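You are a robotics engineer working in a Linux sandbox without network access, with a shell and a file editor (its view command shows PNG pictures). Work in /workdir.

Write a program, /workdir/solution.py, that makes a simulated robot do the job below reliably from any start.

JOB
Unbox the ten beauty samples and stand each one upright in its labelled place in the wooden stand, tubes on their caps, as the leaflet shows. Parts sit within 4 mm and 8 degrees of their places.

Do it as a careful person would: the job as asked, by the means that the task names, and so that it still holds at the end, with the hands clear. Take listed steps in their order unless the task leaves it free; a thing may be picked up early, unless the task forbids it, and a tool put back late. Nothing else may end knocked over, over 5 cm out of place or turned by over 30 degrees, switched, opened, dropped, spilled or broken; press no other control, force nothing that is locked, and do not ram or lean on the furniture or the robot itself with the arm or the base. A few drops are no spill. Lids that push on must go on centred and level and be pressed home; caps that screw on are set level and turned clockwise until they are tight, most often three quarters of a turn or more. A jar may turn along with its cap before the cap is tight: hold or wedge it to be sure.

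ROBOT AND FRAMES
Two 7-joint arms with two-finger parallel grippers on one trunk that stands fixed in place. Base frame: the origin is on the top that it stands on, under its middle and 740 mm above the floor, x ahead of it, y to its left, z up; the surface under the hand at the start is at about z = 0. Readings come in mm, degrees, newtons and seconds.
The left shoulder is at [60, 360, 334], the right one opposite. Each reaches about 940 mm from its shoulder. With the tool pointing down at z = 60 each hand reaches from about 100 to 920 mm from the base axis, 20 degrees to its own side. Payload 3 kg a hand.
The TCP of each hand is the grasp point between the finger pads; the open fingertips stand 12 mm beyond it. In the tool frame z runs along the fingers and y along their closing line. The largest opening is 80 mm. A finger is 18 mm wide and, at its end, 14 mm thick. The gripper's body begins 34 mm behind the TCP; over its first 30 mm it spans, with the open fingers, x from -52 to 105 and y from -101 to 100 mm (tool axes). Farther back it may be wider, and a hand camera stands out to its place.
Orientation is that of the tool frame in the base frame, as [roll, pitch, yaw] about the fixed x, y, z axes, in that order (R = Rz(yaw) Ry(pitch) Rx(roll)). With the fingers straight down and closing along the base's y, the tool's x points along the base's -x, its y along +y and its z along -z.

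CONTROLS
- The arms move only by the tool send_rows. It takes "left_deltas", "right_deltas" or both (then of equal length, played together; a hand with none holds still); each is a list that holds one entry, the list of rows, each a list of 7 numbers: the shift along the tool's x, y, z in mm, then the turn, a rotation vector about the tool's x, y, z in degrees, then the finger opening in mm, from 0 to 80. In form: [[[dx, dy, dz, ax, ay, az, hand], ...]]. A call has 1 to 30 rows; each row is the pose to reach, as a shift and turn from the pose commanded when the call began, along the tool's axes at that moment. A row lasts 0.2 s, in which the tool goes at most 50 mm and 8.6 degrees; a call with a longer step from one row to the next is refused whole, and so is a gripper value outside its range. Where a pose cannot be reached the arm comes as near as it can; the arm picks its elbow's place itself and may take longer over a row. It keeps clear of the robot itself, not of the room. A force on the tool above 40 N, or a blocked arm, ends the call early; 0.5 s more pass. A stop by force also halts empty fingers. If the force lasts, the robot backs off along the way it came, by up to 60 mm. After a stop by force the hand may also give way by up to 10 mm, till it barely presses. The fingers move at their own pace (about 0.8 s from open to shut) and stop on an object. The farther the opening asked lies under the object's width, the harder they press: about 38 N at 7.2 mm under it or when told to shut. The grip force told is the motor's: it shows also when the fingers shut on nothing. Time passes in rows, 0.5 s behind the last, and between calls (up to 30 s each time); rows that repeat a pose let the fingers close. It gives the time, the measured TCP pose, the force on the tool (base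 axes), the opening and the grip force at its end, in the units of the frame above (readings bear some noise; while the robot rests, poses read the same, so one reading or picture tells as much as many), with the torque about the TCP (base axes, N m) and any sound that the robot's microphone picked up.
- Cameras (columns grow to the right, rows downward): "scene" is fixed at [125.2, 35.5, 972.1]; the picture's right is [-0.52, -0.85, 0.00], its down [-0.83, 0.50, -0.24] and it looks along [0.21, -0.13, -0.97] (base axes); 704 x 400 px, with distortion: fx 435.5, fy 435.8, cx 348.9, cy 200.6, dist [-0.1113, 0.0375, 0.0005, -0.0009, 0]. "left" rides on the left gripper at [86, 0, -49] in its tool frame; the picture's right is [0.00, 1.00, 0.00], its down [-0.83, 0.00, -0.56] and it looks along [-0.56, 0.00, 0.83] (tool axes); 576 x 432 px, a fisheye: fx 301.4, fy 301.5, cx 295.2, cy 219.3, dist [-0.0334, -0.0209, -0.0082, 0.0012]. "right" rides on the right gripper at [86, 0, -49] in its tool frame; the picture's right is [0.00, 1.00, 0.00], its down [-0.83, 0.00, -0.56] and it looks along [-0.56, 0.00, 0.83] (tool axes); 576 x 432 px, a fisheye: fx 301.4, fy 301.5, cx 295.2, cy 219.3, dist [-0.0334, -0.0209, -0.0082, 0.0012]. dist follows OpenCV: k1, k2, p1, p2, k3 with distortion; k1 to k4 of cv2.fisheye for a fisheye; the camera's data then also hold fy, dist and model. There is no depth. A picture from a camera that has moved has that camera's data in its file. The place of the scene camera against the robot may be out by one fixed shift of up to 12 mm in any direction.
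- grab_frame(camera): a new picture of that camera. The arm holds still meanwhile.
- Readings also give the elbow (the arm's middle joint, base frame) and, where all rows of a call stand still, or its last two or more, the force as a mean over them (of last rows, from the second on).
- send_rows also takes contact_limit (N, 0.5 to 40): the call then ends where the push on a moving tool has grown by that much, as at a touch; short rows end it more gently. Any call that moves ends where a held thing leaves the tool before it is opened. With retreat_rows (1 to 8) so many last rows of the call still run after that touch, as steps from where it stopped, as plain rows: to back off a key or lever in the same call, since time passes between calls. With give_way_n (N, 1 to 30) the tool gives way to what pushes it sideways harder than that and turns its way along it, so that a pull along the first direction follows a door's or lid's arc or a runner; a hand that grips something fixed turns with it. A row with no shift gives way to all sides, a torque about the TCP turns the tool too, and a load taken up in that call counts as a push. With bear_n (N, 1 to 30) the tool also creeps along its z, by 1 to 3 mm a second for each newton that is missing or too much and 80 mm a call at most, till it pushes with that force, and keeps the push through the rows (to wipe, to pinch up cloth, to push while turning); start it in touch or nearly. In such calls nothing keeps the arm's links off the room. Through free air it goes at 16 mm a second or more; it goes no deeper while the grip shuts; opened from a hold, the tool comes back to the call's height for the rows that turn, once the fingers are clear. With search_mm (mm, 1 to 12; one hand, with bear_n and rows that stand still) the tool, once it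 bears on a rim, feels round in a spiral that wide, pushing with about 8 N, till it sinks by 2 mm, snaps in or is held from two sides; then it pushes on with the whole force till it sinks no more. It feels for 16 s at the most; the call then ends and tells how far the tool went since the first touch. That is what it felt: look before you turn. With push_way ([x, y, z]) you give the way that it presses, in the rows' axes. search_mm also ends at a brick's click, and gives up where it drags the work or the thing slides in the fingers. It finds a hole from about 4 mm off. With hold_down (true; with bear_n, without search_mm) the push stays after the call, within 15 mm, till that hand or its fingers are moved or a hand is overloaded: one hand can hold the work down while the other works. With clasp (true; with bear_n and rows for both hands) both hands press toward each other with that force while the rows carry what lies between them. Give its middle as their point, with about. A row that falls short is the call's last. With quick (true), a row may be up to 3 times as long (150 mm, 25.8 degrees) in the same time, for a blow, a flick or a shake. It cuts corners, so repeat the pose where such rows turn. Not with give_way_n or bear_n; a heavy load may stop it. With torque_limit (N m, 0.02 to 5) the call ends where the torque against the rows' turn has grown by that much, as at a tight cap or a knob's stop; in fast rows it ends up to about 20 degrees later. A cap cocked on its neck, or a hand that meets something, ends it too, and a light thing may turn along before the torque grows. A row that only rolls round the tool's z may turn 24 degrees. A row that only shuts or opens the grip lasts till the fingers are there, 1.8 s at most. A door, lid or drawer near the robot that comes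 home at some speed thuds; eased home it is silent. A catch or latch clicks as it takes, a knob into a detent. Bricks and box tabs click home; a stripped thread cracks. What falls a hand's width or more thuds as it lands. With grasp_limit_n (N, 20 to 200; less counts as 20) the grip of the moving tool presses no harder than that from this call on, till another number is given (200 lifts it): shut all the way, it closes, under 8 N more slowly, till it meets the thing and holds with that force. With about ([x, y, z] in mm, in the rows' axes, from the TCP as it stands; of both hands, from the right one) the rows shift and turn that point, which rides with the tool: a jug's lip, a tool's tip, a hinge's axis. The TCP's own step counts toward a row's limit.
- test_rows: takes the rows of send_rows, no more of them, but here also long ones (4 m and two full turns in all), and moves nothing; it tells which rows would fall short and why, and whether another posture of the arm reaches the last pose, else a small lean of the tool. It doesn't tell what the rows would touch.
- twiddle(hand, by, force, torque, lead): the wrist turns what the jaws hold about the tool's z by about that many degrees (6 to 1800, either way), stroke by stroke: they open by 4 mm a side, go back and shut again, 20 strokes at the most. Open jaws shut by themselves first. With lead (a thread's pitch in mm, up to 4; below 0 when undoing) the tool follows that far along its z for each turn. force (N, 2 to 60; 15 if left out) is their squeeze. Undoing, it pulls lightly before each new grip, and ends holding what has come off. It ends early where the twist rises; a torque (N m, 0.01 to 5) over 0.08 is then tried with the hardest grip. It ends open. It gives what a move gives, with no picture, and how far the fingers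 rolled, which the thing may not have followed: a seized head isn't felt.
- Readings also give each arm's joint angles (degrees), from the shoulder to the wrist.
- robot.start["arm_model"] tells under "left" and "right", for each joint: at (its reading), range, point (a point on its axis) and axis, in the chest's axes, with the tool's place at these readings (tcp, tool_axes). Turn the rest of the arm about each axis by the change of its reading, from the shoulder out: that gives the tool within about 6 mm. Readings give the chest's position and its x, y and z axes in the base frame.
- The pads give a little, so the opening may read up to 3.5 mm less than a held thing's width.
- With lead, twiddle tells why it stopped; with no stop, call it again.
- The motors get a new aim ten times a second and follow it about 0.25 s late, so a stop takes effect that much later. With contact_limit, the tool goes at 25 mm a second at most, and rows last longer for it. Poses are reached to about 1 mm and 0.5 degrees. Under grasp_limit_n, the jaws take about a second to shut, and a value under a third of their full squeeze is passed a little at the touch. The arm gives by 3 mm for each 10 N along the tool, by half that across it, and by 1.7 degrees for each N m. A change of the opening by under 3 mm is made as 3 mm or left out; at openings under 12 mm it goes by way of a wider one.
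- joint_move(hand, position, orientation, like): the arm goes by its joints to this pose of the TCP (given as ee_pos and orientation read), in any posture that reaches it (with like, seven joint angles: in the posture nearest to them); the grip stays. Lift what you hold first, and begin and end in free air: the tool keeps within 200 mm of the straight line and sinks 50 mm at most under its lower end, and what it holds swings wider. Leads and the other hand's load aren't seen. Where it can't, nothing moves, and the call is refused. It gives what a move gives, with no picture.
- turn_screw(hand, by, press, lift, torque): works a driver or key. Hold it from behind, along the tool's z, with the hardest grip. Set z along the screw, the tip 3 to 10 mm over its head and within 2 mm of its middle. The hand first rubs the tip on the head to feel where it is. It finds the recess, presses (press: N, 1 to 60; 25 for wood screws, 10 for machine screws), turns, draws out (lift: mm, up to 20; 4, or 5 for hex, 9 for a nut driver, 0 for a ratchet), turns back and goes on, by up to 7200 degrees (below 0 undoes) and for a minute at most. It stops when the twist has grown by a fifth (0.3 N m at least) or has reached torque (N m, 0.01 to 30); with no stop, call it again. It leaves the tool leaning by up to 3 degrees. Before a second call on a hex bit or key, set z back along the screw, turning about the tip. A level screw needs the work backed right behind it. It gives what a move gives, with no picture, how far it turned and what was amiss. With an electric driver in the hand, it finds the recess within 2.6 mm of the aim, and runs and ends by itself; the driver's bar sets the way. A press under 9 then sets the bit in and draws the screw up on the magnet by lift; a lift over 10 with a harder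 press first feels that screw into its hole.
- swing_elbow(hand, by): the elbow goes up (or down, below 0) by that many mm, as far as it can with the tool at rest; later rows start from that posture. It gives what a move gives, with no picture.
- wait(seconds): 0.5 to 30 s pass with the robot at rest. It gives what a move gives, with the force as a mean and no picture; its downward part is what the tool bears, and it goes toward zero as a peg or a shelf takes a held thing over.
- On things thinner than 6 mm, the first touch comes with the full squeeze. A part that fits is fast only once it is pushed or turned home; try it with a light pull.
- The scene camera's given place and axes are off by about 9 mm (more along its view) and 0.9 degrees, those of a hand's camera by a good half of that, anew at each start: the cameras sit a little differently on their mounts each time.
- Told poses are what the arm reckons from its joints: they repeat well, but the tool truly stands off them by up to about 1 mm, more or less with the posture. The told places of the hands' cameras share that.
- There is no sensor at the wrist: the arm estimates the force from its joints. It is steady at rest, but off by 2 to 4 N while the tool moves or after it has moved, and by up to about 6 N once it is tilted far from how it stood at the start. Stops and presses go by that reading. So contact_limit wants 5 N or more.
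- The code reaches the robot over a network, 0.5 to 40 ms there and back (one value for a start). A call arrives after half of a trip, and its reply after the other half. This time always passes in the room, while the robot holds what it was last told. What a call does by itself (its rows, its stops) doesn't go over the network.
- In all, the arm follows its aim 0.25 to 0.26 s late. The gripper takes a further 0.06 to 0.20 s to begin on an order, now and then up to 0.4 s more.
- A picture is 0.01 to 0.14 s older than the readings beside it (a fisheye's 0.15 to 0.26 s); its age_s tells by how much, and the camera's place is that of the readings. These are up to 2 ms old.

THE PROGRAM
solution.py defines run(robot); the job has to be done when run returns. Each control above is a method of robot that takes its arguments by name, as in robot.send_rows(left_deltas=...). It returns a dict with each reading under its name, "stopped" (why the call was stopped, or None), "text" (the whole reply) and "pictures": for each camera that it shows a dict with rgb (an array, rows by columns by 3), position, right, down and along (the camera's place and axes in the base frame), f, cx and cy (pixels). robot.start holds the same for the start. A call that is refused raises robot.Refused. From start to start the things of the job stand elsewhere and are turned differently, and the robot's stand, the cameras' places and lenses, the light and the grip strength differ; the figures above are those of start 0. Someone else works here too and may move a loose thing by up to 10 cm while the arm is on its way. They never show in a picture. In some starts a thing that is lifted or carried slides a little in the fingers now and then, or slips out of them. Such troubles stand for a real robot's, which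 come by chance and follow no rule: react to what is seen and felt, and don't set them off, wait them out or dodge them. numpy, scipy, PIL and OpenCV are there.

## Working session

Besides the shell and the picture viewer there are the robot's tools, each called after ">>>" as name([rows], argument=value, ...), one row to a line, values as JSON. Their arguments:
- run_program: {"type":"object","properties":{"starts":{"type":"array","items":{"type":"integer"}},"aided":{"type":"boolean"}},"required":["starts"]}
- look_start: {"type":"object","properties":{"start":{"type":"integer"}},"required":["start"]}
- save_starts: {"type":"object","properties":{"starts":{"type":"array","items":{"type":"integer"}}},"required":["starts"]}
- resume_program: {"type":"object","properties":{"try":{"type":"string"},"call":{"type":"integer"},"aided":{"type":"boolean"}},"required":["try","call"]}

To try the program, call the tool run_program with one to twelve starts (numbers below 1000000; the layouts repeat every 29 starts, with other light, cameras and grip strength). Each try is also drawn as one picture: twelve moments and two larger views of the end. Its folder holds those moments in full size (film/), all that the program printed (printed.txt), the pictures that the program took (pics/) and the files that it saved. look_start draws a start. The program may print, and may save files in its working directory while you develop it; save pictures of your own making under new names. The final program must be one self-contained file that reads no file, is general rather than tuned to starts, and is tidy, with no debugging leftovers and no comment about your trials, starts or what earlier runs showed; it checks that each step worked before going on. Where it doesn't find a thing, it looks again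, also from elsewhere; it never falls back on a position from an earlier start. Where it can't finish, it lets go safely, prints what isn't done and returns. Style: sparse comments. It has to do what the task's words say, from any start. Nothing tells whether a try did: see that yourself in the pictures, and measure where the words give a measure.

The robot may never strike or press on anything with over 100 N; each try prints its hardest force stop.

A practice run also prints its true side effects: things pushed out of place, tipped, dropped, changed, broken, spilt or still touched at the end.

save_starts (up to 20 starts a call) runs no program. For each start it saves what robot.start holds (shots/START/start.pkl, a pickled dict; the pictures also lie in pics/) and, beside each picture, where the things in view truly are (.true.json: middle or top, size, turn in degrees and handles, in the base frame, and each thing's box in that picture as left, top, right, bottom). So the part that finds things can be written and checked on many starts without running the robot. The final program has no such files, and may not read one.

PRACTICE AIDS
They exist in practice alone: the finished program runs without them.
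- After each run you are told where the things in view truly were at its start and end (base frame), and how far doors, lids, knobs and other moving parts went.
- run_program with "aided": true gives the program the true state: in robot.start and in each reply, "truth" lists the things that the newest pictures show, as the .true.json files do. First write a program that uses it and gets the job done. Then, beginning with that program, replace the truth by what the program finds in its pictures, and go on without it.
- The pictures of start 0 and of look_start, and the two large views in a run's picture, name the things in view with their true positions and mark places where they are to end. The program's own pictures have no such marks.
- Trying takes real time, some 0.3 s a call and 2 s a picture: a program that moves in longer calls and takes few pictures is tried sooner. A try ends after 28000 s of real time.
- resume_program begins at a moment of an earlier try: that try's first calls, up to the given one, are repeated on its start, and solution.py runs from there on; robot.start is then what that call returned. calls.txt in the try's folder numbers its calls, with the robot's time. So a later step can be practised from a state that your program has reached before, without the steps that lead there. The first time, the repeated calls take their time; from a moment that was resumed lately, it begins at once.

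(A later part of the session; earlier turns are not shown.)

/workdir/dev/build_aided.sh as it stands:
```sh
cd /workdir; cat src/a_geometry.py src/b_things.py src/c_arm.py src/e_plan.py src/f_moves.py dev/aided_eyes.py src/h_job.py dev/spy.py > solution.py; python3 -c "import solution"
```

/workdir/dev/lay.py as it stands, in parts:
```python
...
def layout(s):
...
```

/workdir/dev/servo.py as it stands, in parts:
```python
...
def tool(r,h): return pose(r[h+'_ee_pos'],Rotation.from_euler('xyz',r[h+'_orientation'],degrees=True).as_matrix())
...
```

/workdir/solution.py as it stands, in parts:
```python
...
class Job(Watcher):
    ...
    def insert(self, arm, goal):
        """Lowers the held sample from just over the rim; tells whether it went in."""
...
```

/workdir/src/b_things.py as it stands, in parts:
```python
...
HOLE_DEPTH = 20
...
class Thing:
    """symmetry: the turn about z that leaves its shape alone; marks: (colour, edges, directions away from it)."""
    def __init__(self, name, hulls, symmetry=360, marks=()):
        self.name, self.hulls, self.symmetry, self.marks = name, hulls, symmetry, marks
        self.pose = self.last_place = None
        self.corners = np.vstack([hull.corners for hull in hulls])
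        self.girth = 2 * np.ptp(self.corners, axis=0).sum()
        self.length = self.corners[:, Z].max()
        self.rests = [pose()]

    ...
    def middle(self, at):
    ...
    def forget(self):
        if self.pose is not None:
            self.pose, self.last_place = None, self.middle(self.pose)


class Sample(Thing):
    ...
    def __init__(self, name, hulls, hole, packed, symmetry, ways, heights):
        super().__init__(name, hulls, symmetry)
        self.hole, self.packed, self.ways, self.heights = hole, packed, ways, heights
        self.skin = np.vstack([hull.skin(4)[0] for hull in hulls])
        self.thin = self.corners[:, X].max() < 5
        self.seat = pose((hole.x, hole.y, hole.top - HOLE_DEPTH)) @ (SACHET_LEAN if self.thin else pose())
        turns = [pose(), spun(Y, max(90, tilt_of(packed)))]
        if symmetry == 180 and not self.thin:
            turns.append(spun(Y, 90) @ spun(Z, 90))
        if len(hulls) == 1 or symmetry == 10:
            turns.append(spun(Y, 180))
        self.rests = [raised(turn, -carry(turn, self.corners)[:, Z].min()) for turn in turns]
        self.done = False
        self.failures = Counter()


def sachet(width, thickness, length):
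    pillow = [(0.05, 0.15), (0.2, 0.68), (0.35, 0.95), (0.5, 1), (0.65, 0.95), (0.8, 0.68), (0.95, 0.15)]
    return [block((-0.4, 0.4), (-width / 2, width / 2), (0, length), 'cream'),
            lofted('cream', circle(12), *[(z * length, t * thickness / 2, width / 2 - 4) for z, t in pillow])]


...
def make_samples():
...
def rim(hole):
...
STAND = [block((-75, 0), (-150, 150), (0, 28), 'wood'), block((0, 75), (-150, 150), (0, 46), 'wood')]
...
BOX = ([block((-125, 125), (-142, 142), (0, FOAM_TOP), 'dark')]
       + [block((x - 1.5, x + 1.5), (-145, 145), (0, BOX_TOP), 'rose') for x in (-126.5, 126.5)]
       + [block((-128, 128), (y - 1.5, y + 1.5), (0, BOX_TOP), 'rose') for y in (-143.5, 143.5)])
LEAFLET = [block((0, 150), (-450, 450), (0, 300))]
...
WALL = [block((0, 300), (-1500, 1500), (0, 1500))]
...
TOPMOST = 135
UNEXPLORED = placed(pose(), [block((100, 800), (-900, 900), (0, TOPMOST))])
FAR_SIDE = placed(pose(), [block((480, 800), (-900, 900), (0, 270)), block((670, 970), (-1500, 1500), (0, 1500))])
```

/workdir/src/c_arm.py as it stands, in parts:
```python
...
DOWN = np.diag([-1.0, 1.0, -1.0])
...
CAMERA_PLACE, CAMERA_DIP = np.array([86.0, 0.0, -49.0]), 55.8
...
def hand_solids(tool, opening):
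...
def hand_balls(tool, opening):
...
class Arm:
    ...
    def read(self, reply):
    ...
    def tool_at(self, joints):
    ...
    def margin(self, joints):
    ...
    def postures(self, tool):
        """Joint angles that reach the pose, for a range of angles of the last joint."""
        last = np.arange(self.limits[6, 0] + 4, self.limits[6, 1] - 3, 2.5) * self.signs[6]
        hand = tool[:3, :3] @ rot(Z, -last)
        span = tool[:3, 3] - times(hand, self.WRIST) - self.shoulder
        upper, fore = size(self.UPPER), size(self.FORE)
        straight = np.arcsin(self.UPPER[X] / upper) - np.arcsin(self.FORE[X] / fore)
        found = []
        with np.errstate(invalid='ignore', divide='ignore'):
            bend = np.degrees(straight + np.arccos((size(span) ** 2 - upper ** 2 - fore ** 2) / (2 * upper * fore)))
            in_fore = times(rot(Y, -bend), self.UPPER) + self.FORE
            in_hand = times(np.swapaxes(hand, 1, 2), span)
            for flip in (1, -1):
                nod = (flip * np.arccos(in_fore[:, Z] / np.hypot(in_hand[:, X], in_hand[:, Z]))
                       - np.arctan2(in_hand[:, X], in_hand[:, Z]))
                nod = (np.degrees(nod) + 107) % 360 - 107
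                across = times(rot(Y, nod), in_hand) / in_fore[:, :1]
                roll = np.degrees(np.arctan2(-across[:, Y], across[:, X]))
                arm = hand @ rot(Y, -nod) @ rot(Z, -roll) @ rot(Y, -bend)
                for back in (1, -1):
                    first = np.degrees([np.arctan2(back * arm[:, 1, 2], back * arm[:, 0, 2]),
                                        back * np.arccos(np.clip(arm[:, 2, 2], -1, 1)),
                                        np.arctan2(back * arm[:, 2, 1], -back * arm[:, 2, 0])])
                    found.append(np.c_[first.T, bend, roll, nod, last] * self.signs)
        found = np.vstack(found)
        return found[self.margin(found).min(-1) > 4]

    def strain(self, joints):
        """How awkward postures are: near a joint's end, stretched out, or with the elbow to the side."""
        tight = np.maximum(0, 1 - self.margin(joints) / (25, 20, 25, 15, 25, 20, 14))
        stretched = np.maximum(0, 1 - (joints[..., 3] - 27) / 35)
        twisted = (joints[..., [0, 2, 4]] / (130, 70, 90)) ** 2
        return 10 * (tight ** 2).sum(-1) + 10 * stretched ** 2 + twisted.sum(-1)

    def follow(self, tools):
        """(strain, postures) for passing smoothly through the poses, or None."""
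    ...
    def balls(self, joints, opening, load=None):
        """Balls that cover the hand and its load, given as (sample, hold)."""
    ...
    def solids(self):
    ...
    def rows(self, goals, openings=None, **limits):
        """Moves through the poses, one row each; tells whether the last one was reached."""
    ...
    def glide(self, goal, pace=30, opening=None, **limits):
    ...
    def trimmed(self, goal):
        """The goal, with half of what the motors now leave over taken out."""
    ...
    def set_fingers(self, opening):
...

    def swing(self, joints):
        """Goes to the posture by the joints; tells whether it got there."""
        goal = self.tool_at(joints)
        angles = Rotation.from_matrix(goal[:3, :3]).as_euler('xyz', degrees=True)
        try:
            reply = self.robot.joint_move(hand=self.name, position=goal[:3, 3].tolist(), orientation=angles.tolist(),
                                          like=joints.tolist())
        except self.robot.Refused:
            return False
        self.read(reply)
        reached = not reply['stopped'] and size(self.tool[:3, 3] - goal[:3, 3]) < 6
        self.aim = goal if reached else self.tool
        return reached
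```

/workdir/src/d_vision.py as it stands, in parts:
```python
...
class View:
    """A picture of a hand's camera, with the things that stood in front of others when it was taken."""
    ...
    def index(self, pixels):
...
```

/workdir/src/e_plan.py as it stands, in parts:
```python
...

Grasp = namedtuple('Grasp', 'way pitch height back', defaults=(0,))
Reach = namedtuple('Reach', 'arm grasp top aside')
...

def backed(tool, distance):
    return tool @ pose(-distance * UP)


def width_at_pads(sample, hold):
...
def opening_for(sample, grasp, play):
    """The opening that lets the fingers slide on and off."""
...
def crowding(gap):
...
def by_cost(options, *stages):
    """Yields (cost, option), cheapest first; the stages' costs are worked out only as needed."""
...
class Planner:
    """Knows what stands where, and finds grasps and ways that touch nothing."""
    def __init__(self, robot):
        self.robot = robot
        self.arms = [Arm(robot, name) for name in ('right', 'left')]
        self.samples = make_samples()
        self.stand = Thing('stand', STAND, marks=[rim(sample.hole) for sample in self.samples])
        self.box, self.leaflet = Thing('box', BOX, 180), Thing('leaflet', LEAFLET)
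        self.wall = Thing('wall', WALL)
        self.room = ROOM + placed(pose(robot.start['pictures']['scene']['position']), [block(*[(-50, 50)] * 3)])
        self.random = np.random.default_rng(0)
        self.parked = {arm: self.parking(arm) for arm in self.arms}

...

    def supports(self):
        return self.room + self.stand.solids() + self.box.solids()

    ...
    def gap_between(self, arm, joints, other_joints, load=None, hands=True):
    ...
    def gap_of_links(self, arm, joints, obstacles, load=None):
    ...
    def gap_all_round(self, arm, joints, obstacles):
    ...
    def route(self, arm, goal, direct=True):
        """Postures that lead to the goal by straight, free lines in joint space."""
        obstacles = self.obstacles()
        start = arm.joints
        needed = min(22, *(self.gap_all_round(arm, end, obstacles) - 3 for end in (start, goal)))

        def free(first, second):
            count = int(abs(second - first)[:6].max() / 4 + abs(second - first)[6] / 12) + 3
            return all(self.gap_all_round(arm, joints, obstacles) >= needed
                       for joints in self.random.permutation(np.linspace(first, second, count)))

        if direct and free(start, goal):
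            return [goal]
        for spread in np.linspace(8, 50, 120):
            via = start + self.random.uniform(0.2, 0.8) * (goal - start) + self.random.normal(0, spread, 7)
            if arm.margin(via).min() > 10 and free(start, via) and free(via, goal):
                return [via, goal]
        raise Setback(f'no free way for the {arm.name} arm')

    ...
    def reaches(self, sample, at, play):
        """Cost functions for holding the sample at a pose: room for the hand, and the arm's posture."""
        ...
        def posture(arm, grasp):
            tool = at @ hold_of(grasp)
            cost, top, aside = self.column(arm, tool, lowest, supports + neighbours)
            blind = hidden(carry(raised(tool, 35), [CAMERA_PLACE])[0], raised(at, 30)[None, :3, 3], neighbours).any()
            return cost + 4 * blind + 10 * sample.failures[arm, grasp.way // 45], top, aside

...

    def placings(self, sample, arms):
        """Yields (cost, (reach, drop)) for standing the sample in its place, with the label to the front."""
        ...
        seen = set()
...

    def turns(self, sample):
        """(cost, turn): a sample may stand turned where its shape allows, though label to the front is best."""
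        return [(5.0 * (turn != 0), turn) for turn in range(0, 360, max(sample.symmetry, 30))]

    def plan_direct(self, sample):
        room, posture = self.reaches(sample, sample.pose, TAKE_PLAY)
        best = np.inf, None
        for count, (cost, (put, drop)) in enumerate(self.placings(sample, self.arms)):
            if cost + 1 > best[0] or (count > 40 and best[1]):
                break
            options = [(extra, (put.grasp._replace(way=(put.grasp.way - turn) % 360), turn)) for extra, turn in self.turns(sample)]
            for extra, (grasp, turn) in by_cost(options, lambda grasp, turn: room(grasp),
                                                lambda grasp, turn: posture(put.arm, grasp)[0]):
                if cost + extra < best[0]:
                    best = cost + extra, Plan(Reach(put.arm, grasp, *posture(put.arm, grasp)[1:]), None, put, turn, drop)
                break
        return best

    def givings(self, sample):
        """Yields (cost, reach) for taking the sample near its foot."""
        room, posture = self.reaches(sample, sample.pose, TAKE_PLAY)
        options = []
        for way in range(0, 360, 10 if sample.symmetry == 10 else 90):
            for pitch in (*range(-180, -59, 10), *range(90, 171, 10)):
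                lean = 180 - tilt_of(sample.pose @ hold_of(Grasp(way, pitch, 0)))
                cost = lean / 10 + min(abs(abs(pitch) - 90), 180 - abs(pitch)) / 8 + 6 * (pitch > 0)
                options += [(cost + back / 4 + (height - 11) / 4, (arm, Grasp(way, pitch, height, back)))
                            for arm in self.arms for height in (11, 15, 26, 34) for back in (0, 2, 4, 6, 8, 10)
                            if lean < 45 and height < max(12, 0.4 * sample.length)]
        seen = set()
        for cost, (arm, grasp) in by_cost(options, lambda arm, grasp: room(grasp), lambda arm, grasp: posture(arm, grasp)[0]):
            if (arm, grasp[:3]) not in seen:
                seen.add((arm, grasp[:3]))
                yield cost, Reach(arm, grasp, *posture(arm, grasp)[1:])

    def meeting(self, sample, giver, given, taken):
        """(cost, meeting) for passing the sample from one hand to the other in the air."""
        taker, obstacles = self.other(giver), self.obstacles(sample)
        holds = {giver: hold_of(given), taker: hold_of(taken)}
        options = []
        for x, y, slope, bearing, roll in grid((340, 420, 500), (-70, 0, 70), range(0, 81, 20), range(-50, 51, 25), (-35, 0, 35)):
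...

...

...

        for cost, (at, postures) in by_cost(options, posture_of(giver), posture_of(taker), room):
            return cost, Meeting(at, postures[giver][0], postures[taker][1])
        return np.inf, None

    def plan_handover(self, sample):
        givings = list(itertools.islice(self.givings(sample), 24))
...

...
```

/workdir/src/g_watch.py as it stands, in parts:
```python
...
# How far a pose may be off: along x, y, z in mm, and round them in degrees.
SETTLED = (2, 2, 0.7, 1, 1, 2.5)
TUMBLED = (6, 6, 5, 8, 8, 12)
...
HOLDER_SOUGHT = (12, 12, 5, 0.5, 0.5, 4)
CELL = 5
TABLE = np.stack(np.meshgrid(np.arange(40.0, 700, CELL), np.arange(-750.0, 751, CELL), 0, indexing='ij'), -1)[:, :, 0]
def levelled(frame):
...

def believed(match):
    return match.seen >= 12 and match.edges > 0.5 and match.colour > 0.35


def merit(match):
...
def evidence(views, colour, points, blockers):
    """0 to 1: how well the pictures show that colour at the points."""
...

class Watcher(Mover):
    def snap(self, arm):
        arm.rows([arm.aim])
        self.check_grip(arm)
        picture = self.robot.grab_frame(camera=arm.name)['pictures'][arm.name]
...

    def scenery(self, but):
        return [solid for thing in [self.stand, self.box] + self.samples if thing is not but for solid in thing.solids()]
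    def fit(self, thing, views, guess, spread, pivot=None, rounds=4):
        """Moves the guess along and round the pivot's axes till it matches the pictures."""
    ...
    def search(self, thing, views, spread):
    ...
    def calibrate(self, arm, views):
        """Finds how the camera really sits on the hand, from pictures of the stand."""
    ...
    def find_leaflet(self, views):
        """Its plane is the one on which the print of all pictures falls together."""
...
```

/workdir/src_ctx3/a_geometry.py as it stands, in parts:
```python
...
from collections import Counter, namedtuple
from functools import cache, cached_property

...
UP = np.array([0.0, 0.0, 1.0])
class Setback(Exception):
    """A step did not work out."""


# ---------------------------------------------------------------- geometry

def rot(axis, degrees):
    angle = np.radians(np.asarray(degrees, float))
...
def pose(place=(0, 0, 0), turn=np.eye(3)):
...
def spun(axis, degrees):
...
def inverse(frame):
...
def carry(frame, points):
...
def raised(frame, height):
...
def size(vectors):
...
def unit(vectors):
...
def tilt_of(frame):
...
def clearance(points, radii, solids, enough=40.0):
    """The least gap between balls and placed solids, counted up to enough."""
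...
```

View /workdir/v/t1.png

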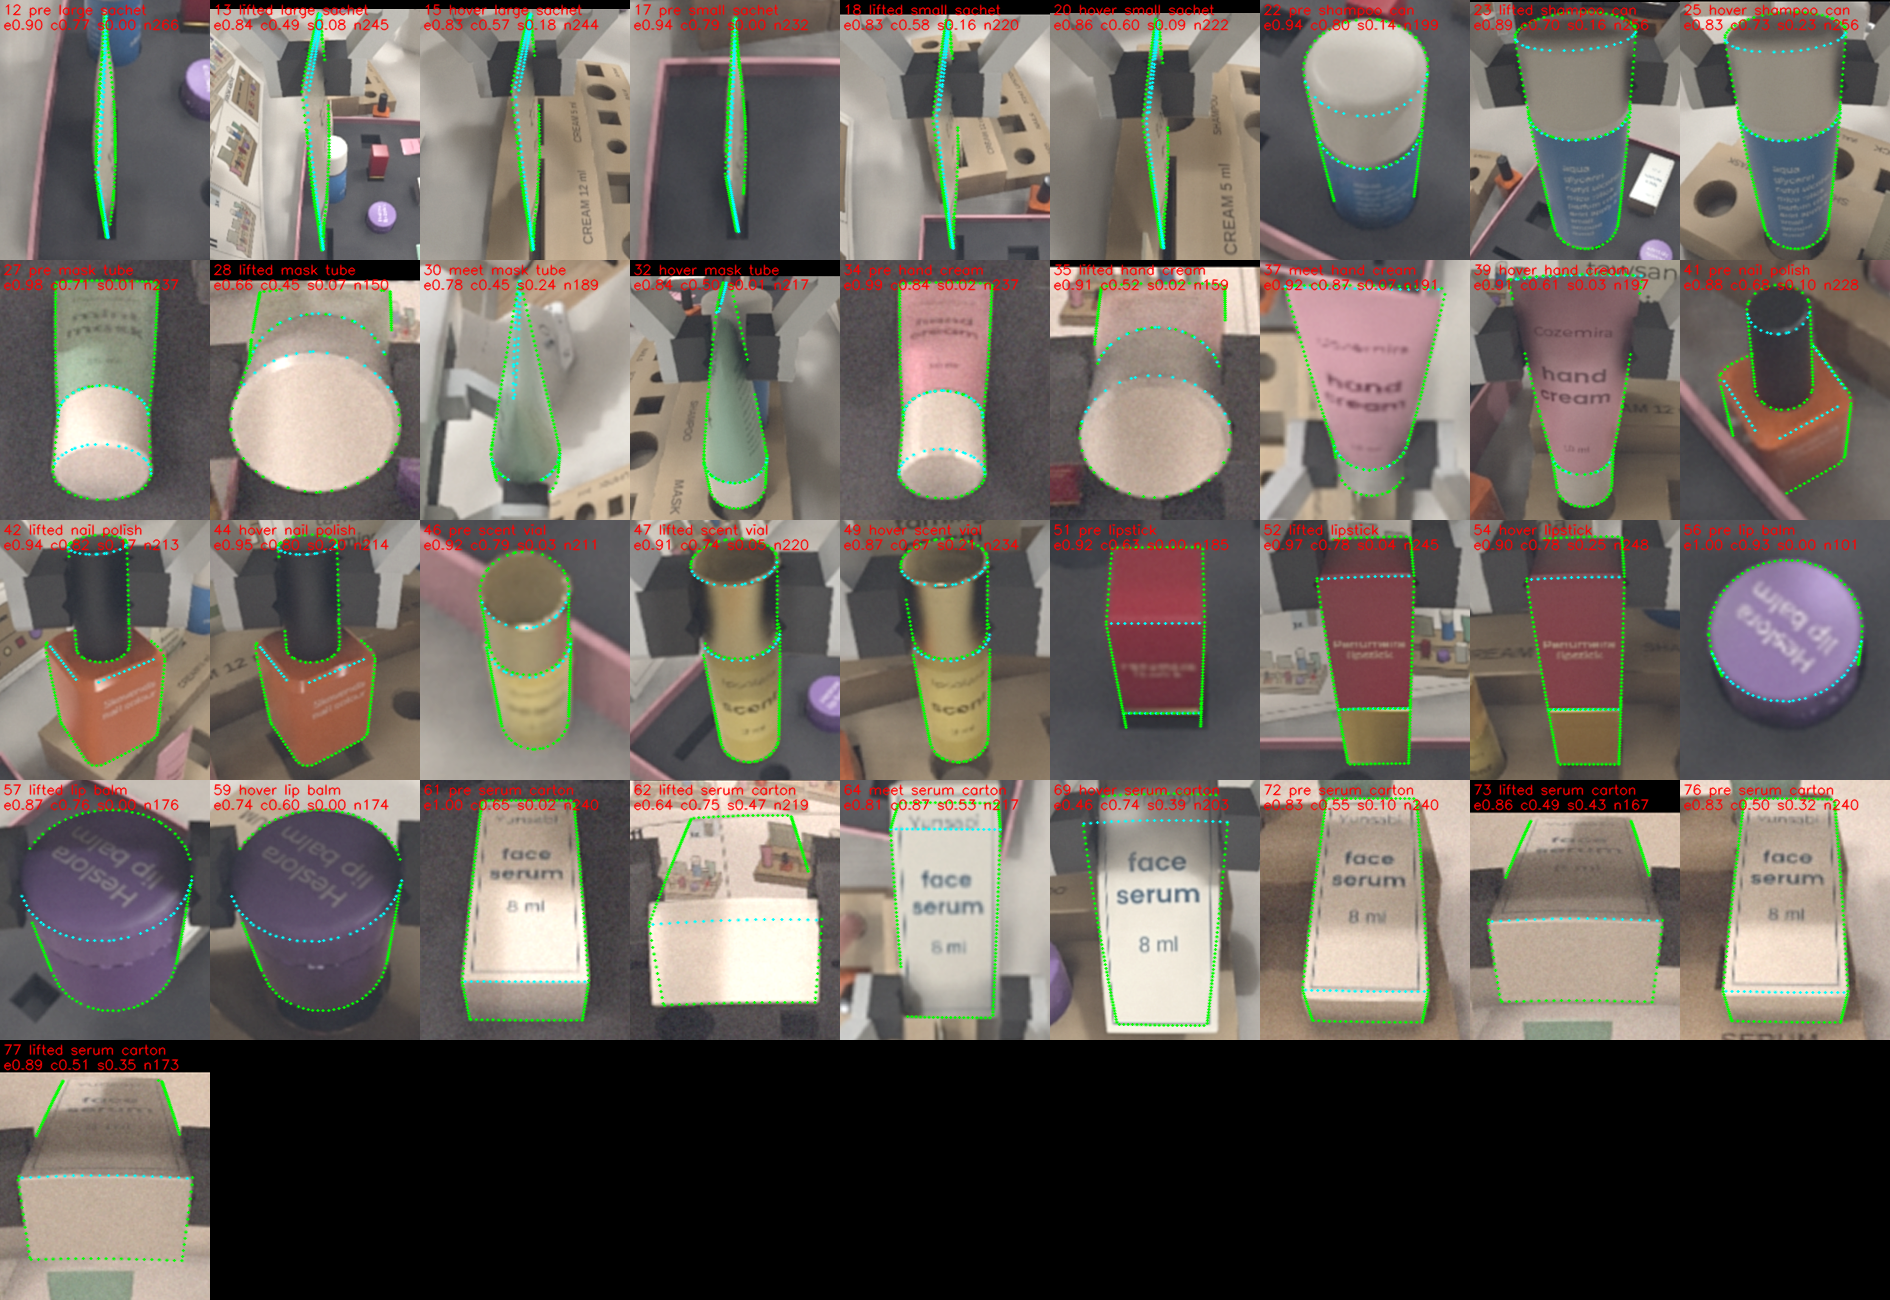

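```bash
cd /workdir; python3 - <<'E'
p='src/b_things.py'; s=open(p).read()
s=s.replace("self.pose = self.last_place = None","self.pose = self.last_pose = None")
s=s.replace("self.pose, self.last_place = None, self.middle(self.pose)","self.pose, self.last_pose = None, self.pose")
s=s.replace('''        if len(hulls) == 1 or symmetry == 10:
            turns.append(spun(Y, 180))
''','''        if symmetry == 10 or len(hulls) == 1:
            turns.append(spun(Y, 180))
        self.reversible = len({hull.colour for hull in hulls}) == 1
''')
s=s.replace('''        self.failures = Counter()

''','''        self.failures = Counter()

    def twins(self, at):
        """The poses in which it fills the same space."""
        ends = [at, at @ pose(self.length * UP, rot(X, 180))][:1 + self.reversible]
        return [end @ spun(Z, turn) for end in ends for turn in range(0, 360, self.symmetry)]

''')
open(p,'w').write(s)

p='src/c_arm.py'; s=open(p).read()
s=s.replace('''        return found[self.margin(found).min(-1) > 4]''','''        return found[(self.margin(found).min(-1) > 4) & (abs(found[:, 4]) < 125)]''')
s=s.replace('''        return 10 * (tight ** 2).sum(-1) + 10 * stretched ** 2 + twisted.sum(-1)''','''        leant_back = np.maximum(0, -joints[..., 1] - 50) / 15
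        return 10 * (tight ** 2).sum(-1) + 10 * stretched ** 2 + twisted.sum(-1) + leant_back ** 2''')
old=s[s.index("    def swing("):]
s=s.replace(old,'''    def swing(self, joints, splits=3):
        """Goes to the posture by the joints, in shorter pieces where that is refused; tells whether it got there."""
        goal = self.tool_at(joints)
        angles = Rotation.from_matrix(goal[:3, :3]).as_euler('xyz', degrees=True)
        try:
            reply = self.robot.joint_move(hand=self.name, position=goal[:3, 3].tolist(), orientation=angles.tolist(),
                                          like=joints.tolist())
        except self.robot.Refused:
            if abs(joints - self.joints).max() < 15:
                return self.glide(goal)
            return splits > 0 and self.swing((self.joints + joints) / 2, splits - 1) and self.swing(joints, splits - 1)
        self.read(reply)
        reached = not reply['stopped'] and size(self.tool[:3, 3] - goal[:3, 3]) < 6
        self.aim = goal if reached else self.tool
        return reached
''')
open(p,'w').write(s)

p='src/e_plan.py'; s=open(p).read()
old=s[s.index("Grasp = namedtuple"):s.index("def backed(")]
s=s.replace(old,'''# way: the turn of the hand about the sample's axis; pitch: its lean about the fingers' closing line.
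Grasp = namedtuple('Grasp', 'way pitch height back aside', defaults=(0, 0))
Reach = namedtuple('Reach', 'arm grasp top other_posture')
Put = namedtuple('Put', 'reach at drop')
Meeting = namedtuple('Meeting', 'giver_posture taker_posture grasp')
SAFE_HEIGHT = TOPMOST + 30
TAKE_PLAY, RELEASE_PLAY = 4.5, 2.0
STANDOFF = 70


def hold_of(grasp):
    """The tool's pose in the sample's frame."""
    return pose(grasp.height * UP, rot(Z, grasp.way) @ rot(Y, grasp.pitch) @ DOWN) @ pose((grasp.aside, 0, -grasp.back))


def grasp_of(hold):
    way = np.degrees(np.arctan2(-hold[X, Y], hold[Y, Y]))
    lean = rot(Z, -way) @ hold[:3, :3] @ DOWN
    aside, _, ahead = (hold[:3, 3] * (1, 1, 0)) @ hold[:3, :3]
    return Grasp(way, np.degrees(np.arctan2(lean[X, Z], lean[Z, Z])), hold[Z, 3], -ahead, aside)


def turned(grasp, turn):
    return grasp._replace(way=(grasp.way + turn) % 360)


def sector(arm, grasp):
    return arm, round(grasp.way / 45) % 8, abs(grasp.pitch) > 50


''')
s=s.replace("sample.failures[arm, grasp.way // 45]","sample.failures[sector(arm, grasp)]")
s=s.replace('''        self.stand = Thing('stand', STAND, marks=[rim(sample.hole) for sample in self.samples])
        self.box, self.leaflet = Thing('box', BOX, 180), Thing('leaflet', LEAFLET)
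        self.wall = Thing('wall', WALL)
''','''        self.stand = Thing('stand', STAND, marks=[rim(sample.hole) for sample in self.samples])
        self.box, self.leaflet, self.wall = Thing('box', BOX, 180), Thing('leaflet', LEAFLET), Thing('wall', WALL)
        self.unexplored, self.free_spots = [], []
''')
s=s.replace('''    def supports(self):
        return self.room + self''','''    def holding(self, sample):
        return next((arm for arm in self.arms if arm.held is sample), None)

    def supports(self):
        return self.room + self.unexplored + self''')
s=s.replace('''        needed = min(22, *(self.gap_all_round(arm, end, obstacles) - 3 for end in (start, goal)))
''','''        gaps = [self.gap_all_round(arm, end, obstacles) for end in (start, goal)]
        needed = min(22, min(gaps) - 3)
        if gaps[1] < 2:
            raise Setback(f'no room for the {arm.name} arm')
''')
old=s[s.index("    def placings("):s.index("    def givings(")]
s=s.replace(old,'''    def turns(self, sample):
        """(cost, turn): a sample may stand turned where its shape allows, though label to the front is best."""
        return [(5.0 * (turn != 0), turn) for turn in range(0, 360, max(sample.symmetry, 30))]

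    def placings(self, sample, options):
        """Of options (cost, arm, grasp), yields (cost, put) for those that can stand the sample in its place."""
        seat = self.stand.pose @ sample.seat
        room, posture = self.reaches(sample, seat, RELEASE_PLAY)
        options = [(cost + drop / 4, (arm, grasp, drop)) for cost, arm, grasp in options
                   for drop in ((0,) if sample.thin else (0, 4, 8, 11))]
        seen = set()
        for cost, (arm, grasp, drop) in by_cost(options, lambda arm, grasp, drop: room(grasp, drop),
                                                lambda arm, grasp, drop: posture(arm, grasp)[0]):
            if (arm, grasp) not in seen:
                seen.add((arm, grasp))
                yield cost, Put(Reach(arm, grasp, *posture(arm, grasp)[1:]), seat, drop)

    def top_grasps(self, sample, arms):
        return [(abs(pitch) / 8 + (height - sample.heights[0]) / 4, arm, Grasp(way, pitch, height))
                for arm in arms for way in sample.ways for height in sample.heights
                for pitch in ((0, -10, 10) if sample.thin else (0, -12, 12, -24, 24, -36, 36))]

    def takings(self, sample, options):
        """Of options (cost, arm, grasp), yields (cost, reach) for those that can take the sample where it is."""
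        room, posture = self.reaches(sample, sample.pose, TAKE_PLAY)
        options = [(cost, (arm, grasp)) for cost, arm, grasp in options]
        seen = set()
        for cost, (arm, grasp) in by_cost(options, lambda arm, grasp: room(grasp), lambda arm, grasp: posture(arm, grasp)[0]):
            if (arm, grasp[:3]) not in seen:
                seen.add((arm, grasp[:3]))
                yield cost, Reach(arm, grasp, *posture(arm, grasp)[1:])

    def plan_direct(self, sample):
        """The reach for a standing sample with which the same hand can put it in its place."""
        best, choice = np.inf, None
        for count, (cost, put) in enumerate(self.placings(sample, self.top_grasps(sample, self.arms))):
            if cost + 1 > best or (count > 40 and choice):
                break
            options = [(extra, put.reach.arm, turned(put.reach.grasp, -turn)) for extra, turn in self.turns(sample)]
            extra, take = next(self.takings(sample, options), (np.inf, None))
            if cost + extra < best:
                best, choice = cost + extra, take
        return choice

''')
old=s[s.index("    def givings("):s.index("    def meeting(")]
s=s.replace(old,'''    def foot_grasps(self, sample):
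        """Grasps from above that leave the sample's top end free for the other hand."""
        options = []
        for way in range(0, 360, 10 if sample.symmetry == 10 else 90):
            for pitch in (*range(-180, -59, 10), *range(90, 171, 10)):
                lean = 180 - tilt_of(sample.pose @ hold_of(Grasp(way, pitch, 0)))
                cost = lean / 10 + min(abs(abs(pitch) - 90), 180 - abs(pitch)) / 8 + 6 * (pitch > 0)
                options += [(cost + back / 4 + abs(height - sample.foot_hold) / 4, arm, Grasp(way, pitch, height, back))
                            for arm in self.arms for height in (11, 15, 26, 34) for back in (0, 2, 4, 6, 8, 10)
                            if lean < 45 and height < max(12, 0.4 * sample.length)]
        return options

''')
s=s.replace("return cost, Meeting(at, postures[giver][0], postures[taker][1])","return cost, Meeting(postures[giver][0], postures[taker][1], taken)")
old=s[s.index("    def plan_handover("):]
s=s.replace(old,'''    def plan_handover(self, sample, givings):
        """(reach, meeting): the best of the givings (cost, reach) after which the other hand can finish."""
        options = []
        for arm in self.arms:
            takes = [(cost, take) for cost, take in givings if take.arm is not arm][:10]
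            puts = itertools.islice(self.placings(sample, self.top_grasps(sample, [arm])), 40 * bool(takes))
            for (put_cost, put), (take_cost, take), (extra, turn) in itertools.product(puts, takes, self.turns(sample)):
                options.append((put_cost + take_cost + extra, (take, turned(put.reach.grasp, -turn))))

        def hands(take, taken):
            giving = hand_solids(hold_of(take.grasp), opening_for(sample, take.grasp, TAKE_PLAY))
            return crowding(clearance(*hand_balls(hold_of(taken), opening_for(sample, taken, TAKE_PLAY)), giving, 12) / 1.5)

        best, choice = np.inf, (None, None)
        for count, (cost, (take, taken)) in enumerate(by_cost(options, hands)):
            if cost + 5 > best or count > (3 if best < np.inf else 15):
                break
            extra, meeting = self.meeting(sample, take.arm, take.grasp, taken)
            if cost + extra < best:
                best, choice = cost + extra, (take, meeting)
        return choice

    def plan_take(self, sample):
        """A reach that leads on to the sample's place, or else any that frees the sample."""
        if tilt_of(sample.pose) < 40:
            options = self.top_grasps(sample, self.arms)
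            reach = self.plan_direct(sample)
        else:
            options = self.foot_grasps(sample)
            reach = self.plan_handover(sample, list(itertools.islice(self.takings(sample, options), 24)))[0]
        reach = reach or next(self.takings(sample, options), (0, None))[1]
        if reach is None:
            raise Setback(f'no way to take the {sample.name}')
        return reach

    def plan_put(self, arm):
        grasp = grasp_of(arm.hold)
        options = [(cost, arm, turned(grasp, turn)) for cost, turn in self.turns(arm.held)]
        for _, put in self.placings(arm.held, options):
            return put._replace(at=put.at @ spun(Z, put.reach.grasp.way - grasp.way))

    def plan_meeting(self, arm):
        return self.plan_handover(arm.held, [(0, Reach(arm, grasp_of(arm.hold), None, None))])[1]

    def plan_rest(self, arm):
        """A way to set the held sample down on a free part of the table."""
        sample, grasp, obstacles = arm.held, grasp_of(arm.hold), self.obstacles(arm.held)[1:]
        spots = [spot for spot in self.free_spots if clearance(np.array([spot + 20 * UP]), 0, obstacles, 80) > 70]
        spots = sorted(spots, key=lambda spot: size(spot - self.stand.pose[:3, 3]))[:40]
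        options = []
        for rest, (_, turn) in itertools.product(sample.rests, self.turns(sample)):
            rest = pose(sample.middle(rest) * (-1, -1, 0)) @ rest @ spun(Z, turn)
            cost = (180 - tilt_of(rest @ arm.hold)) / 10 + tilt_of(rest) / 30
            options += [(cost + rank / 10, (pose(spot, rot(Z, angle)) @ rest, []))
                        for rank, spot in enumerate(spots) for angle in range(0, 360, 45) if cost < 12]

        def reach(at, found):
            room, posture = self.reaches(sample, at, TAKE_PLAY)
            if room(grasp) == np.inf:
                return np.inf
            cost, *postures = posture(arm, grasp)
            found.append(Reach(arm, grasp, *postures))
            return cost / 10 if cost < 25 else np.inf

        for _, (at, found) in by_cost(options, reach):
            return Put(found[0], at, 0)
        raise Setback(f'no place to set the {sample.name} down')
''')
open(p,'w').write(s)
p='src/b_things.py'; s=open(p).read()
s=s.replace("        self.reversible =","        self.foot_hold = 11 if len(hulls) > 1 else 26\n        self.reversible =")
open(p,'w').write(s)
E
cat > src/f_moves.py <<'E'


# ---------------------------------------------------------------- getting about

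def hops(arm, start, goal):
    """Splits a line in joint space so that the tool keeps near a straight line in each piece."""
    places = np.array([arm.tool_at(joints)[:3, 3] for joints in np.linspace(start, goal, 9)])
    stray = size(places - np.linspace(places[0], places[-1], 9)).max()
    if stray < 120 and places[:, Z].min() > min(places[0, Z], places[-1, Z]) - 30:
        return [goal]
    return hops(arm, start, (start + goal) / 2) + hops(arm, (start + goal) / 2, goal)


class Mover(Planner):
    def check_grip(self, arm):
        if sample := arm.held:
            sample.pose = arm.tool @ inverse(arm.hold)
            if arm.opening < 0.4:
                arm.held = None
                sample.forget()
                raise Surprise(f'the {sample.name} left the fingers')

    def travel(self, arm, goal):
        for attempt in range(4):
            if abs(arm.joints - goal).max() < 4 and size(arm.tool[:3, 3] - arm.tool_at(goal)[:3, 3]) < 4:
                return
            path = [arm.joints] + self.route(arm, goal, direct=attempt == 0)
            arrived = all(arm.swing(joints) for pair in zip(path, path[1:]) for joints in hops(arm, *pair))
            self.check_grip(arm)
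            if arrived:
                return
        raise Setback(f'the {arm.name} arm did not get there')

    def arrange(self, arm, goal, other_goal):
        """Brings the other arm to its posture and then this one, by way of parking where they cross."""
        other = self.other(arm)
        crossing = self.gap_between(other, other_goal, arm.joints, other.load()) < 40
        for parked_first in ([], [arm], [other, arm])[crossing:]:
            try:
                for each in parked_first:
                    self.travel(each, self.parked[each][0])
                self.travel(other, other_goal)
                return self.travel(arm, goal)
            except Surprise:
                raise
            except Setback as setback:
                failure = setback
        raise failure

    def go(self, arm, goal, **how):
        reached = arm.glide(goal, **how)
        self.check_grip(arm)
        if not reached:
            raise Setback(f'the {arm.name} hand stopped short')

    def rise(self, arm):
        """Lifts the hand and its load straight up, gently at first, as far toward a safe height as it goes."""
        lowest = arm.balls(arm.joints, arm.opening, arm.load())[0][:, Z].min()
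        for rise in np.arange(SAFE_HEIGHT - lowest, 5, -20):
            goal = raised(arm.aim, rise)
            if len(arm.postures(goal)):
                clear = raised(arm.aim, min(rise, 25))
                arm.rows(arm.line(arm.aim, clear, 7) + arm.line(clear, goal, 30))
                break
        self.check_grip(arm)

    def face(self, target, distance, bearing, dip, arms):
        """Brings a hand's camera to look at the target, from as near the given side as it can."""
        obstacles = self.obstacles()
        options = []
        for arm, swerve, steeper, farther in itertools.product(arms, range(-90, 91, 15), (0, -15, 15), (0, 60, 120)):
            turn = rot(Z, bearing + swerve) @ rot(Y, dip + steeper - CAMERA_DIP) @ DOWN
            sight = rot(Z, bearing + swerve) @ rot(Y, dip + steeper) @ (distance + farther, 0, 0)
            cost = abs(swerve) / 10 + abs(steeper) / 10 + farther / 15 + 5 * bool(arm.held)
            options.append((cost, (arm, pose(target - sight - turn @ CAMERA_PLACE, turn), [])))

        def posture(arm, tool, found):
            best = arm.follow([tool])
            if not best:
                return np.inf
            joints, other = best[1][0], self.other(arm)
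            gap = min(clearance(*arm.balls(joints, 80, arm.load()), obstacles), self.gap_of_links(arm, joints, obstacles))
            asides = [aside for aside in [other.joints] + self.parked[other] if self.gap_between(arm, joints, aside) > 50]
            found += [joints] + asides[:1]
            return best[0] if gap > 30 and asides else np.inf

        for _, (arm, _, postures) in by_cost(options, posture):
            self.arrange(arm, *postures)
            return arm
        raise Setback('no place to look from')
E
python3 - <<'E'
p='/workdir/src/a_geometry.py'; s=open(p).read()
s=s.replace('''    """A step did not work out."""
''','''    """A step did not work out."""


class Surprise(Setback):
    """A thing is not where it was thought to be."""
''')
open(p,'w').write(s)
p='/workdir/src/g_watch.py'; s=open(p).read()
old=s[s.index("SETTLED = "):s.index("CELL = 5")]
s=s.replace(old,'''SETTLED, SHIFTED, TUMBLED = (2, 2, 0.7, 1, 1, 2.5), (8, 8, 0.7, 1, 1, 12), (6, 6, 5, 8, 8, 12)
SEATED = (1.5, 1.5, 1, 2, 2, 4)
HOLDER_SETTLED, HOLDER_SOUGHT = (1.5, 1.5, 0.7, 0.1, 0.1, 0.4), (12, 12, 5, 0.5, 0.5, 4)
HELD, OFFERED, SLID = (1.5, 0.5, 2.5, 1, 2, 1.5), (2, 1, 2, 1, 2.5, 1), (5, 0.7, 6, 1, 8, 1.5)
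TOURS = [((380, -330), (380, 330), (380, -80), (380, 100)),
         ((260, -480), (260, 480), (230, -200), (230, 200), (430, -210), (430, 210))]
''')
s=s.replace('''def believed(match):
    return match.seen >= 12 and match.edges > 0.5 and match.colour > 0.35
''','''def believed(match, edges=0.6):
    return match.seen >= 15 and match.edges > edges and match.edges + match.colour > 1


def belied(match):
    return match.seen >= 50 and match.edges < 0.5 and match.colour < 0.25
''')
old=s[s.index("    def snap("):s.index("    def scenery(")]
s=s.replace(old,'''    def snap(self, arm, opening=None):
        arm.set_fingers(opening or arm.asked)
        self.check_grip(arm)
        picture = self.robot.grab_frame(camera=arm.name)['pictures'][arm.name]
        return View(arm, picture, arm.solids()[-2:] + self.other(arm).solids())

    def look(self, target, distance, bearing, dip=65, arms=None):
        arm = self.face(np.asarray(target, float), distance, bearing, dip, arms or self.arms)
        return self.snap(arm, None if arm.held else 80)

    def overview(self, tour):
        return [self.look((x, y, 0), 380, 0, 70, [self.arms[y > 0]]) for x, y in tour]

    def around(self, place, distance):
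        return [self.look(place, distance, bearing) for bearing in (35, -35)]

''')
s+='''
    def survey(self, tour):
        """Finds the stand, the box, the leaflet and the samples, and calibrates the cameras on the way."""
        resting = [sample for sample in self.samples if not self.holding(sample)]
        for thing in [self.stand, self.box] + resting:
            thing.forget()
        self.unexplored = UNEXPLORED + (FAR_SIDE if self.leaflet.pose is None else [])
        views = self.overview(tour)
        for holder in (self.stand, self.box):
            match = self.search(holder, views, HOLDER_SOUGHT)
            if match.colour < 0.35:
                raise Surprise(f'the {holder.name} is not in sight')
            holder.pose = levelled(match.pose)
        for arm in self.arms[::-1]:
            views += [self.look(self.stand.middle(self.stand.pose), 250, -arm.side * bearing, arms=[arm]) for bearing in (0, 60, 30)]
            self.calibrate(arm, views)
        views += self.around(self.box.middle(self.box.pose), 290)
        match = self.fit(self.box, views, self.box.pose, (6, 6, 0.7, 0.1, 0.1, 1))
        if not believed(match, 0.5):
            raise Surprise('the pictures of the box do not agree')
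        self.box.pose = match.pose
        if self.leaflet.pose is None:
            self.find_leaflet(views)
        self.unexplored = []
        for sample in resting:
            sample.pose = self.stand.pose @ sample.seat if sample.done else self.box.pose @ sample.packed
        for sample in resting:
            match = self.fit(sample, views, sample.pose, SETTLED)
            sample.pose = match.pose if believed(match, 0.65) else None
        for sample in resting:
            if sample.pose is None:
                sample.done = False
                sample.last_pose = self.identify(sample, views).pose
        bare = cv2.erode(cv2.blur(evidence(views, 'white', TABLE, self.scenery(None)), (5, 5)), np.ones((15, 15)))
        self.free_spots = TABLE[::8, ::8][bare[::8, ::8] > 0.4]

    def identify(self, sample, views):
        """The best match of a sample: where it was, in its place, in its pocket or anywhere in view."""
        guesses = [(self.box.pose @ sample.packed, SETTLED)] + [(sample.last_pose, TUMBLED)] * (sample.last_pose is not None)
        guesses += [(self.stand.pose @ sample.seat @ spun(Z, turn), (*SEATED[:5], 15)) for turn in range(0, sample.symmetry, 45)]
        matches = [self.fit(sample, views, *guess) for guess in guesses] + [self.search(sample, views, TUMBLED)]
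        return max(matches, key=merit)

    def find(self, sample):
        """Looks for a sample where it was last, then all over the table; what it finds it looks at closely."""
        before = self.box.pose @ sample.packed if sample.last_pose is None else sample.last_pose
        place = sample.middle(before) * (1, 1, 0) + 30 * UP
        for tour in [None] + TOURS:
            views = self.overview(tour) if tour else self.around(place, 260)
            for view in views:
                self.review(view)
            match = self.identify(sample, views)
            if believed(match, 0.5) and (tour or size(sample.middle(match.pose) - place) > 50):
                sample.last_pose = match.pose
                match = self.identify(sample, self.around(sample.middle(match.pose), 240))
            if believed(match, 0.7):
                sample.pose = max(sample.twins(match.pose), key=lambda twin: np.sum(twin[:3, :3] * before[:3, :3]))
                sample.done = self.seated(sample)
                return
        raise Setback(f'the {sample.name} is nowhere to be seen')

    def seated(self, sample):
        off = inverse(self.stand.pose @ sample.seat) @ sample.pose
        return size(off[:2, 3]) < 3.5 and abs(off[Z, 3]) < 3.5 and tilt_of(off) < 6.5

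    def review(self, view):
        """Makes sure that nothing in the picture has been moved."""
        for holder in (self.stand, self.box):
            match = self.fit(holder, [view], holder.pose, HOLDER_SETTLED, rounds=0)
            if match.seen > 150 and match.edges < 0.56:
                self.surveyed = False
                raise Surprise(f'the {holder.name} has been moved')
        for sample in self.samples:
            if sample.pose is not None and not sample.done and not self.holding(sample):
                if belied(self.fit(sample, [view], sample.pose, SETTLED, rounds=0)):
                    sample.forget()
                    raise Surprise(f'the {sample.name} has been moved')

    def sight(self, arm, sample):
        """Measures the sample just under the hand."""
        view, before = self.snap(arm), sample.pose
        self.review(view)
        match = self.fit(sample, [view], before, SETTLED)
        if not believed(match, 0.75):
            match = max(match, self.fit(sample, [view], before, SHIFTED, rounds=6), key=merit)
        sample.pose = match.pose
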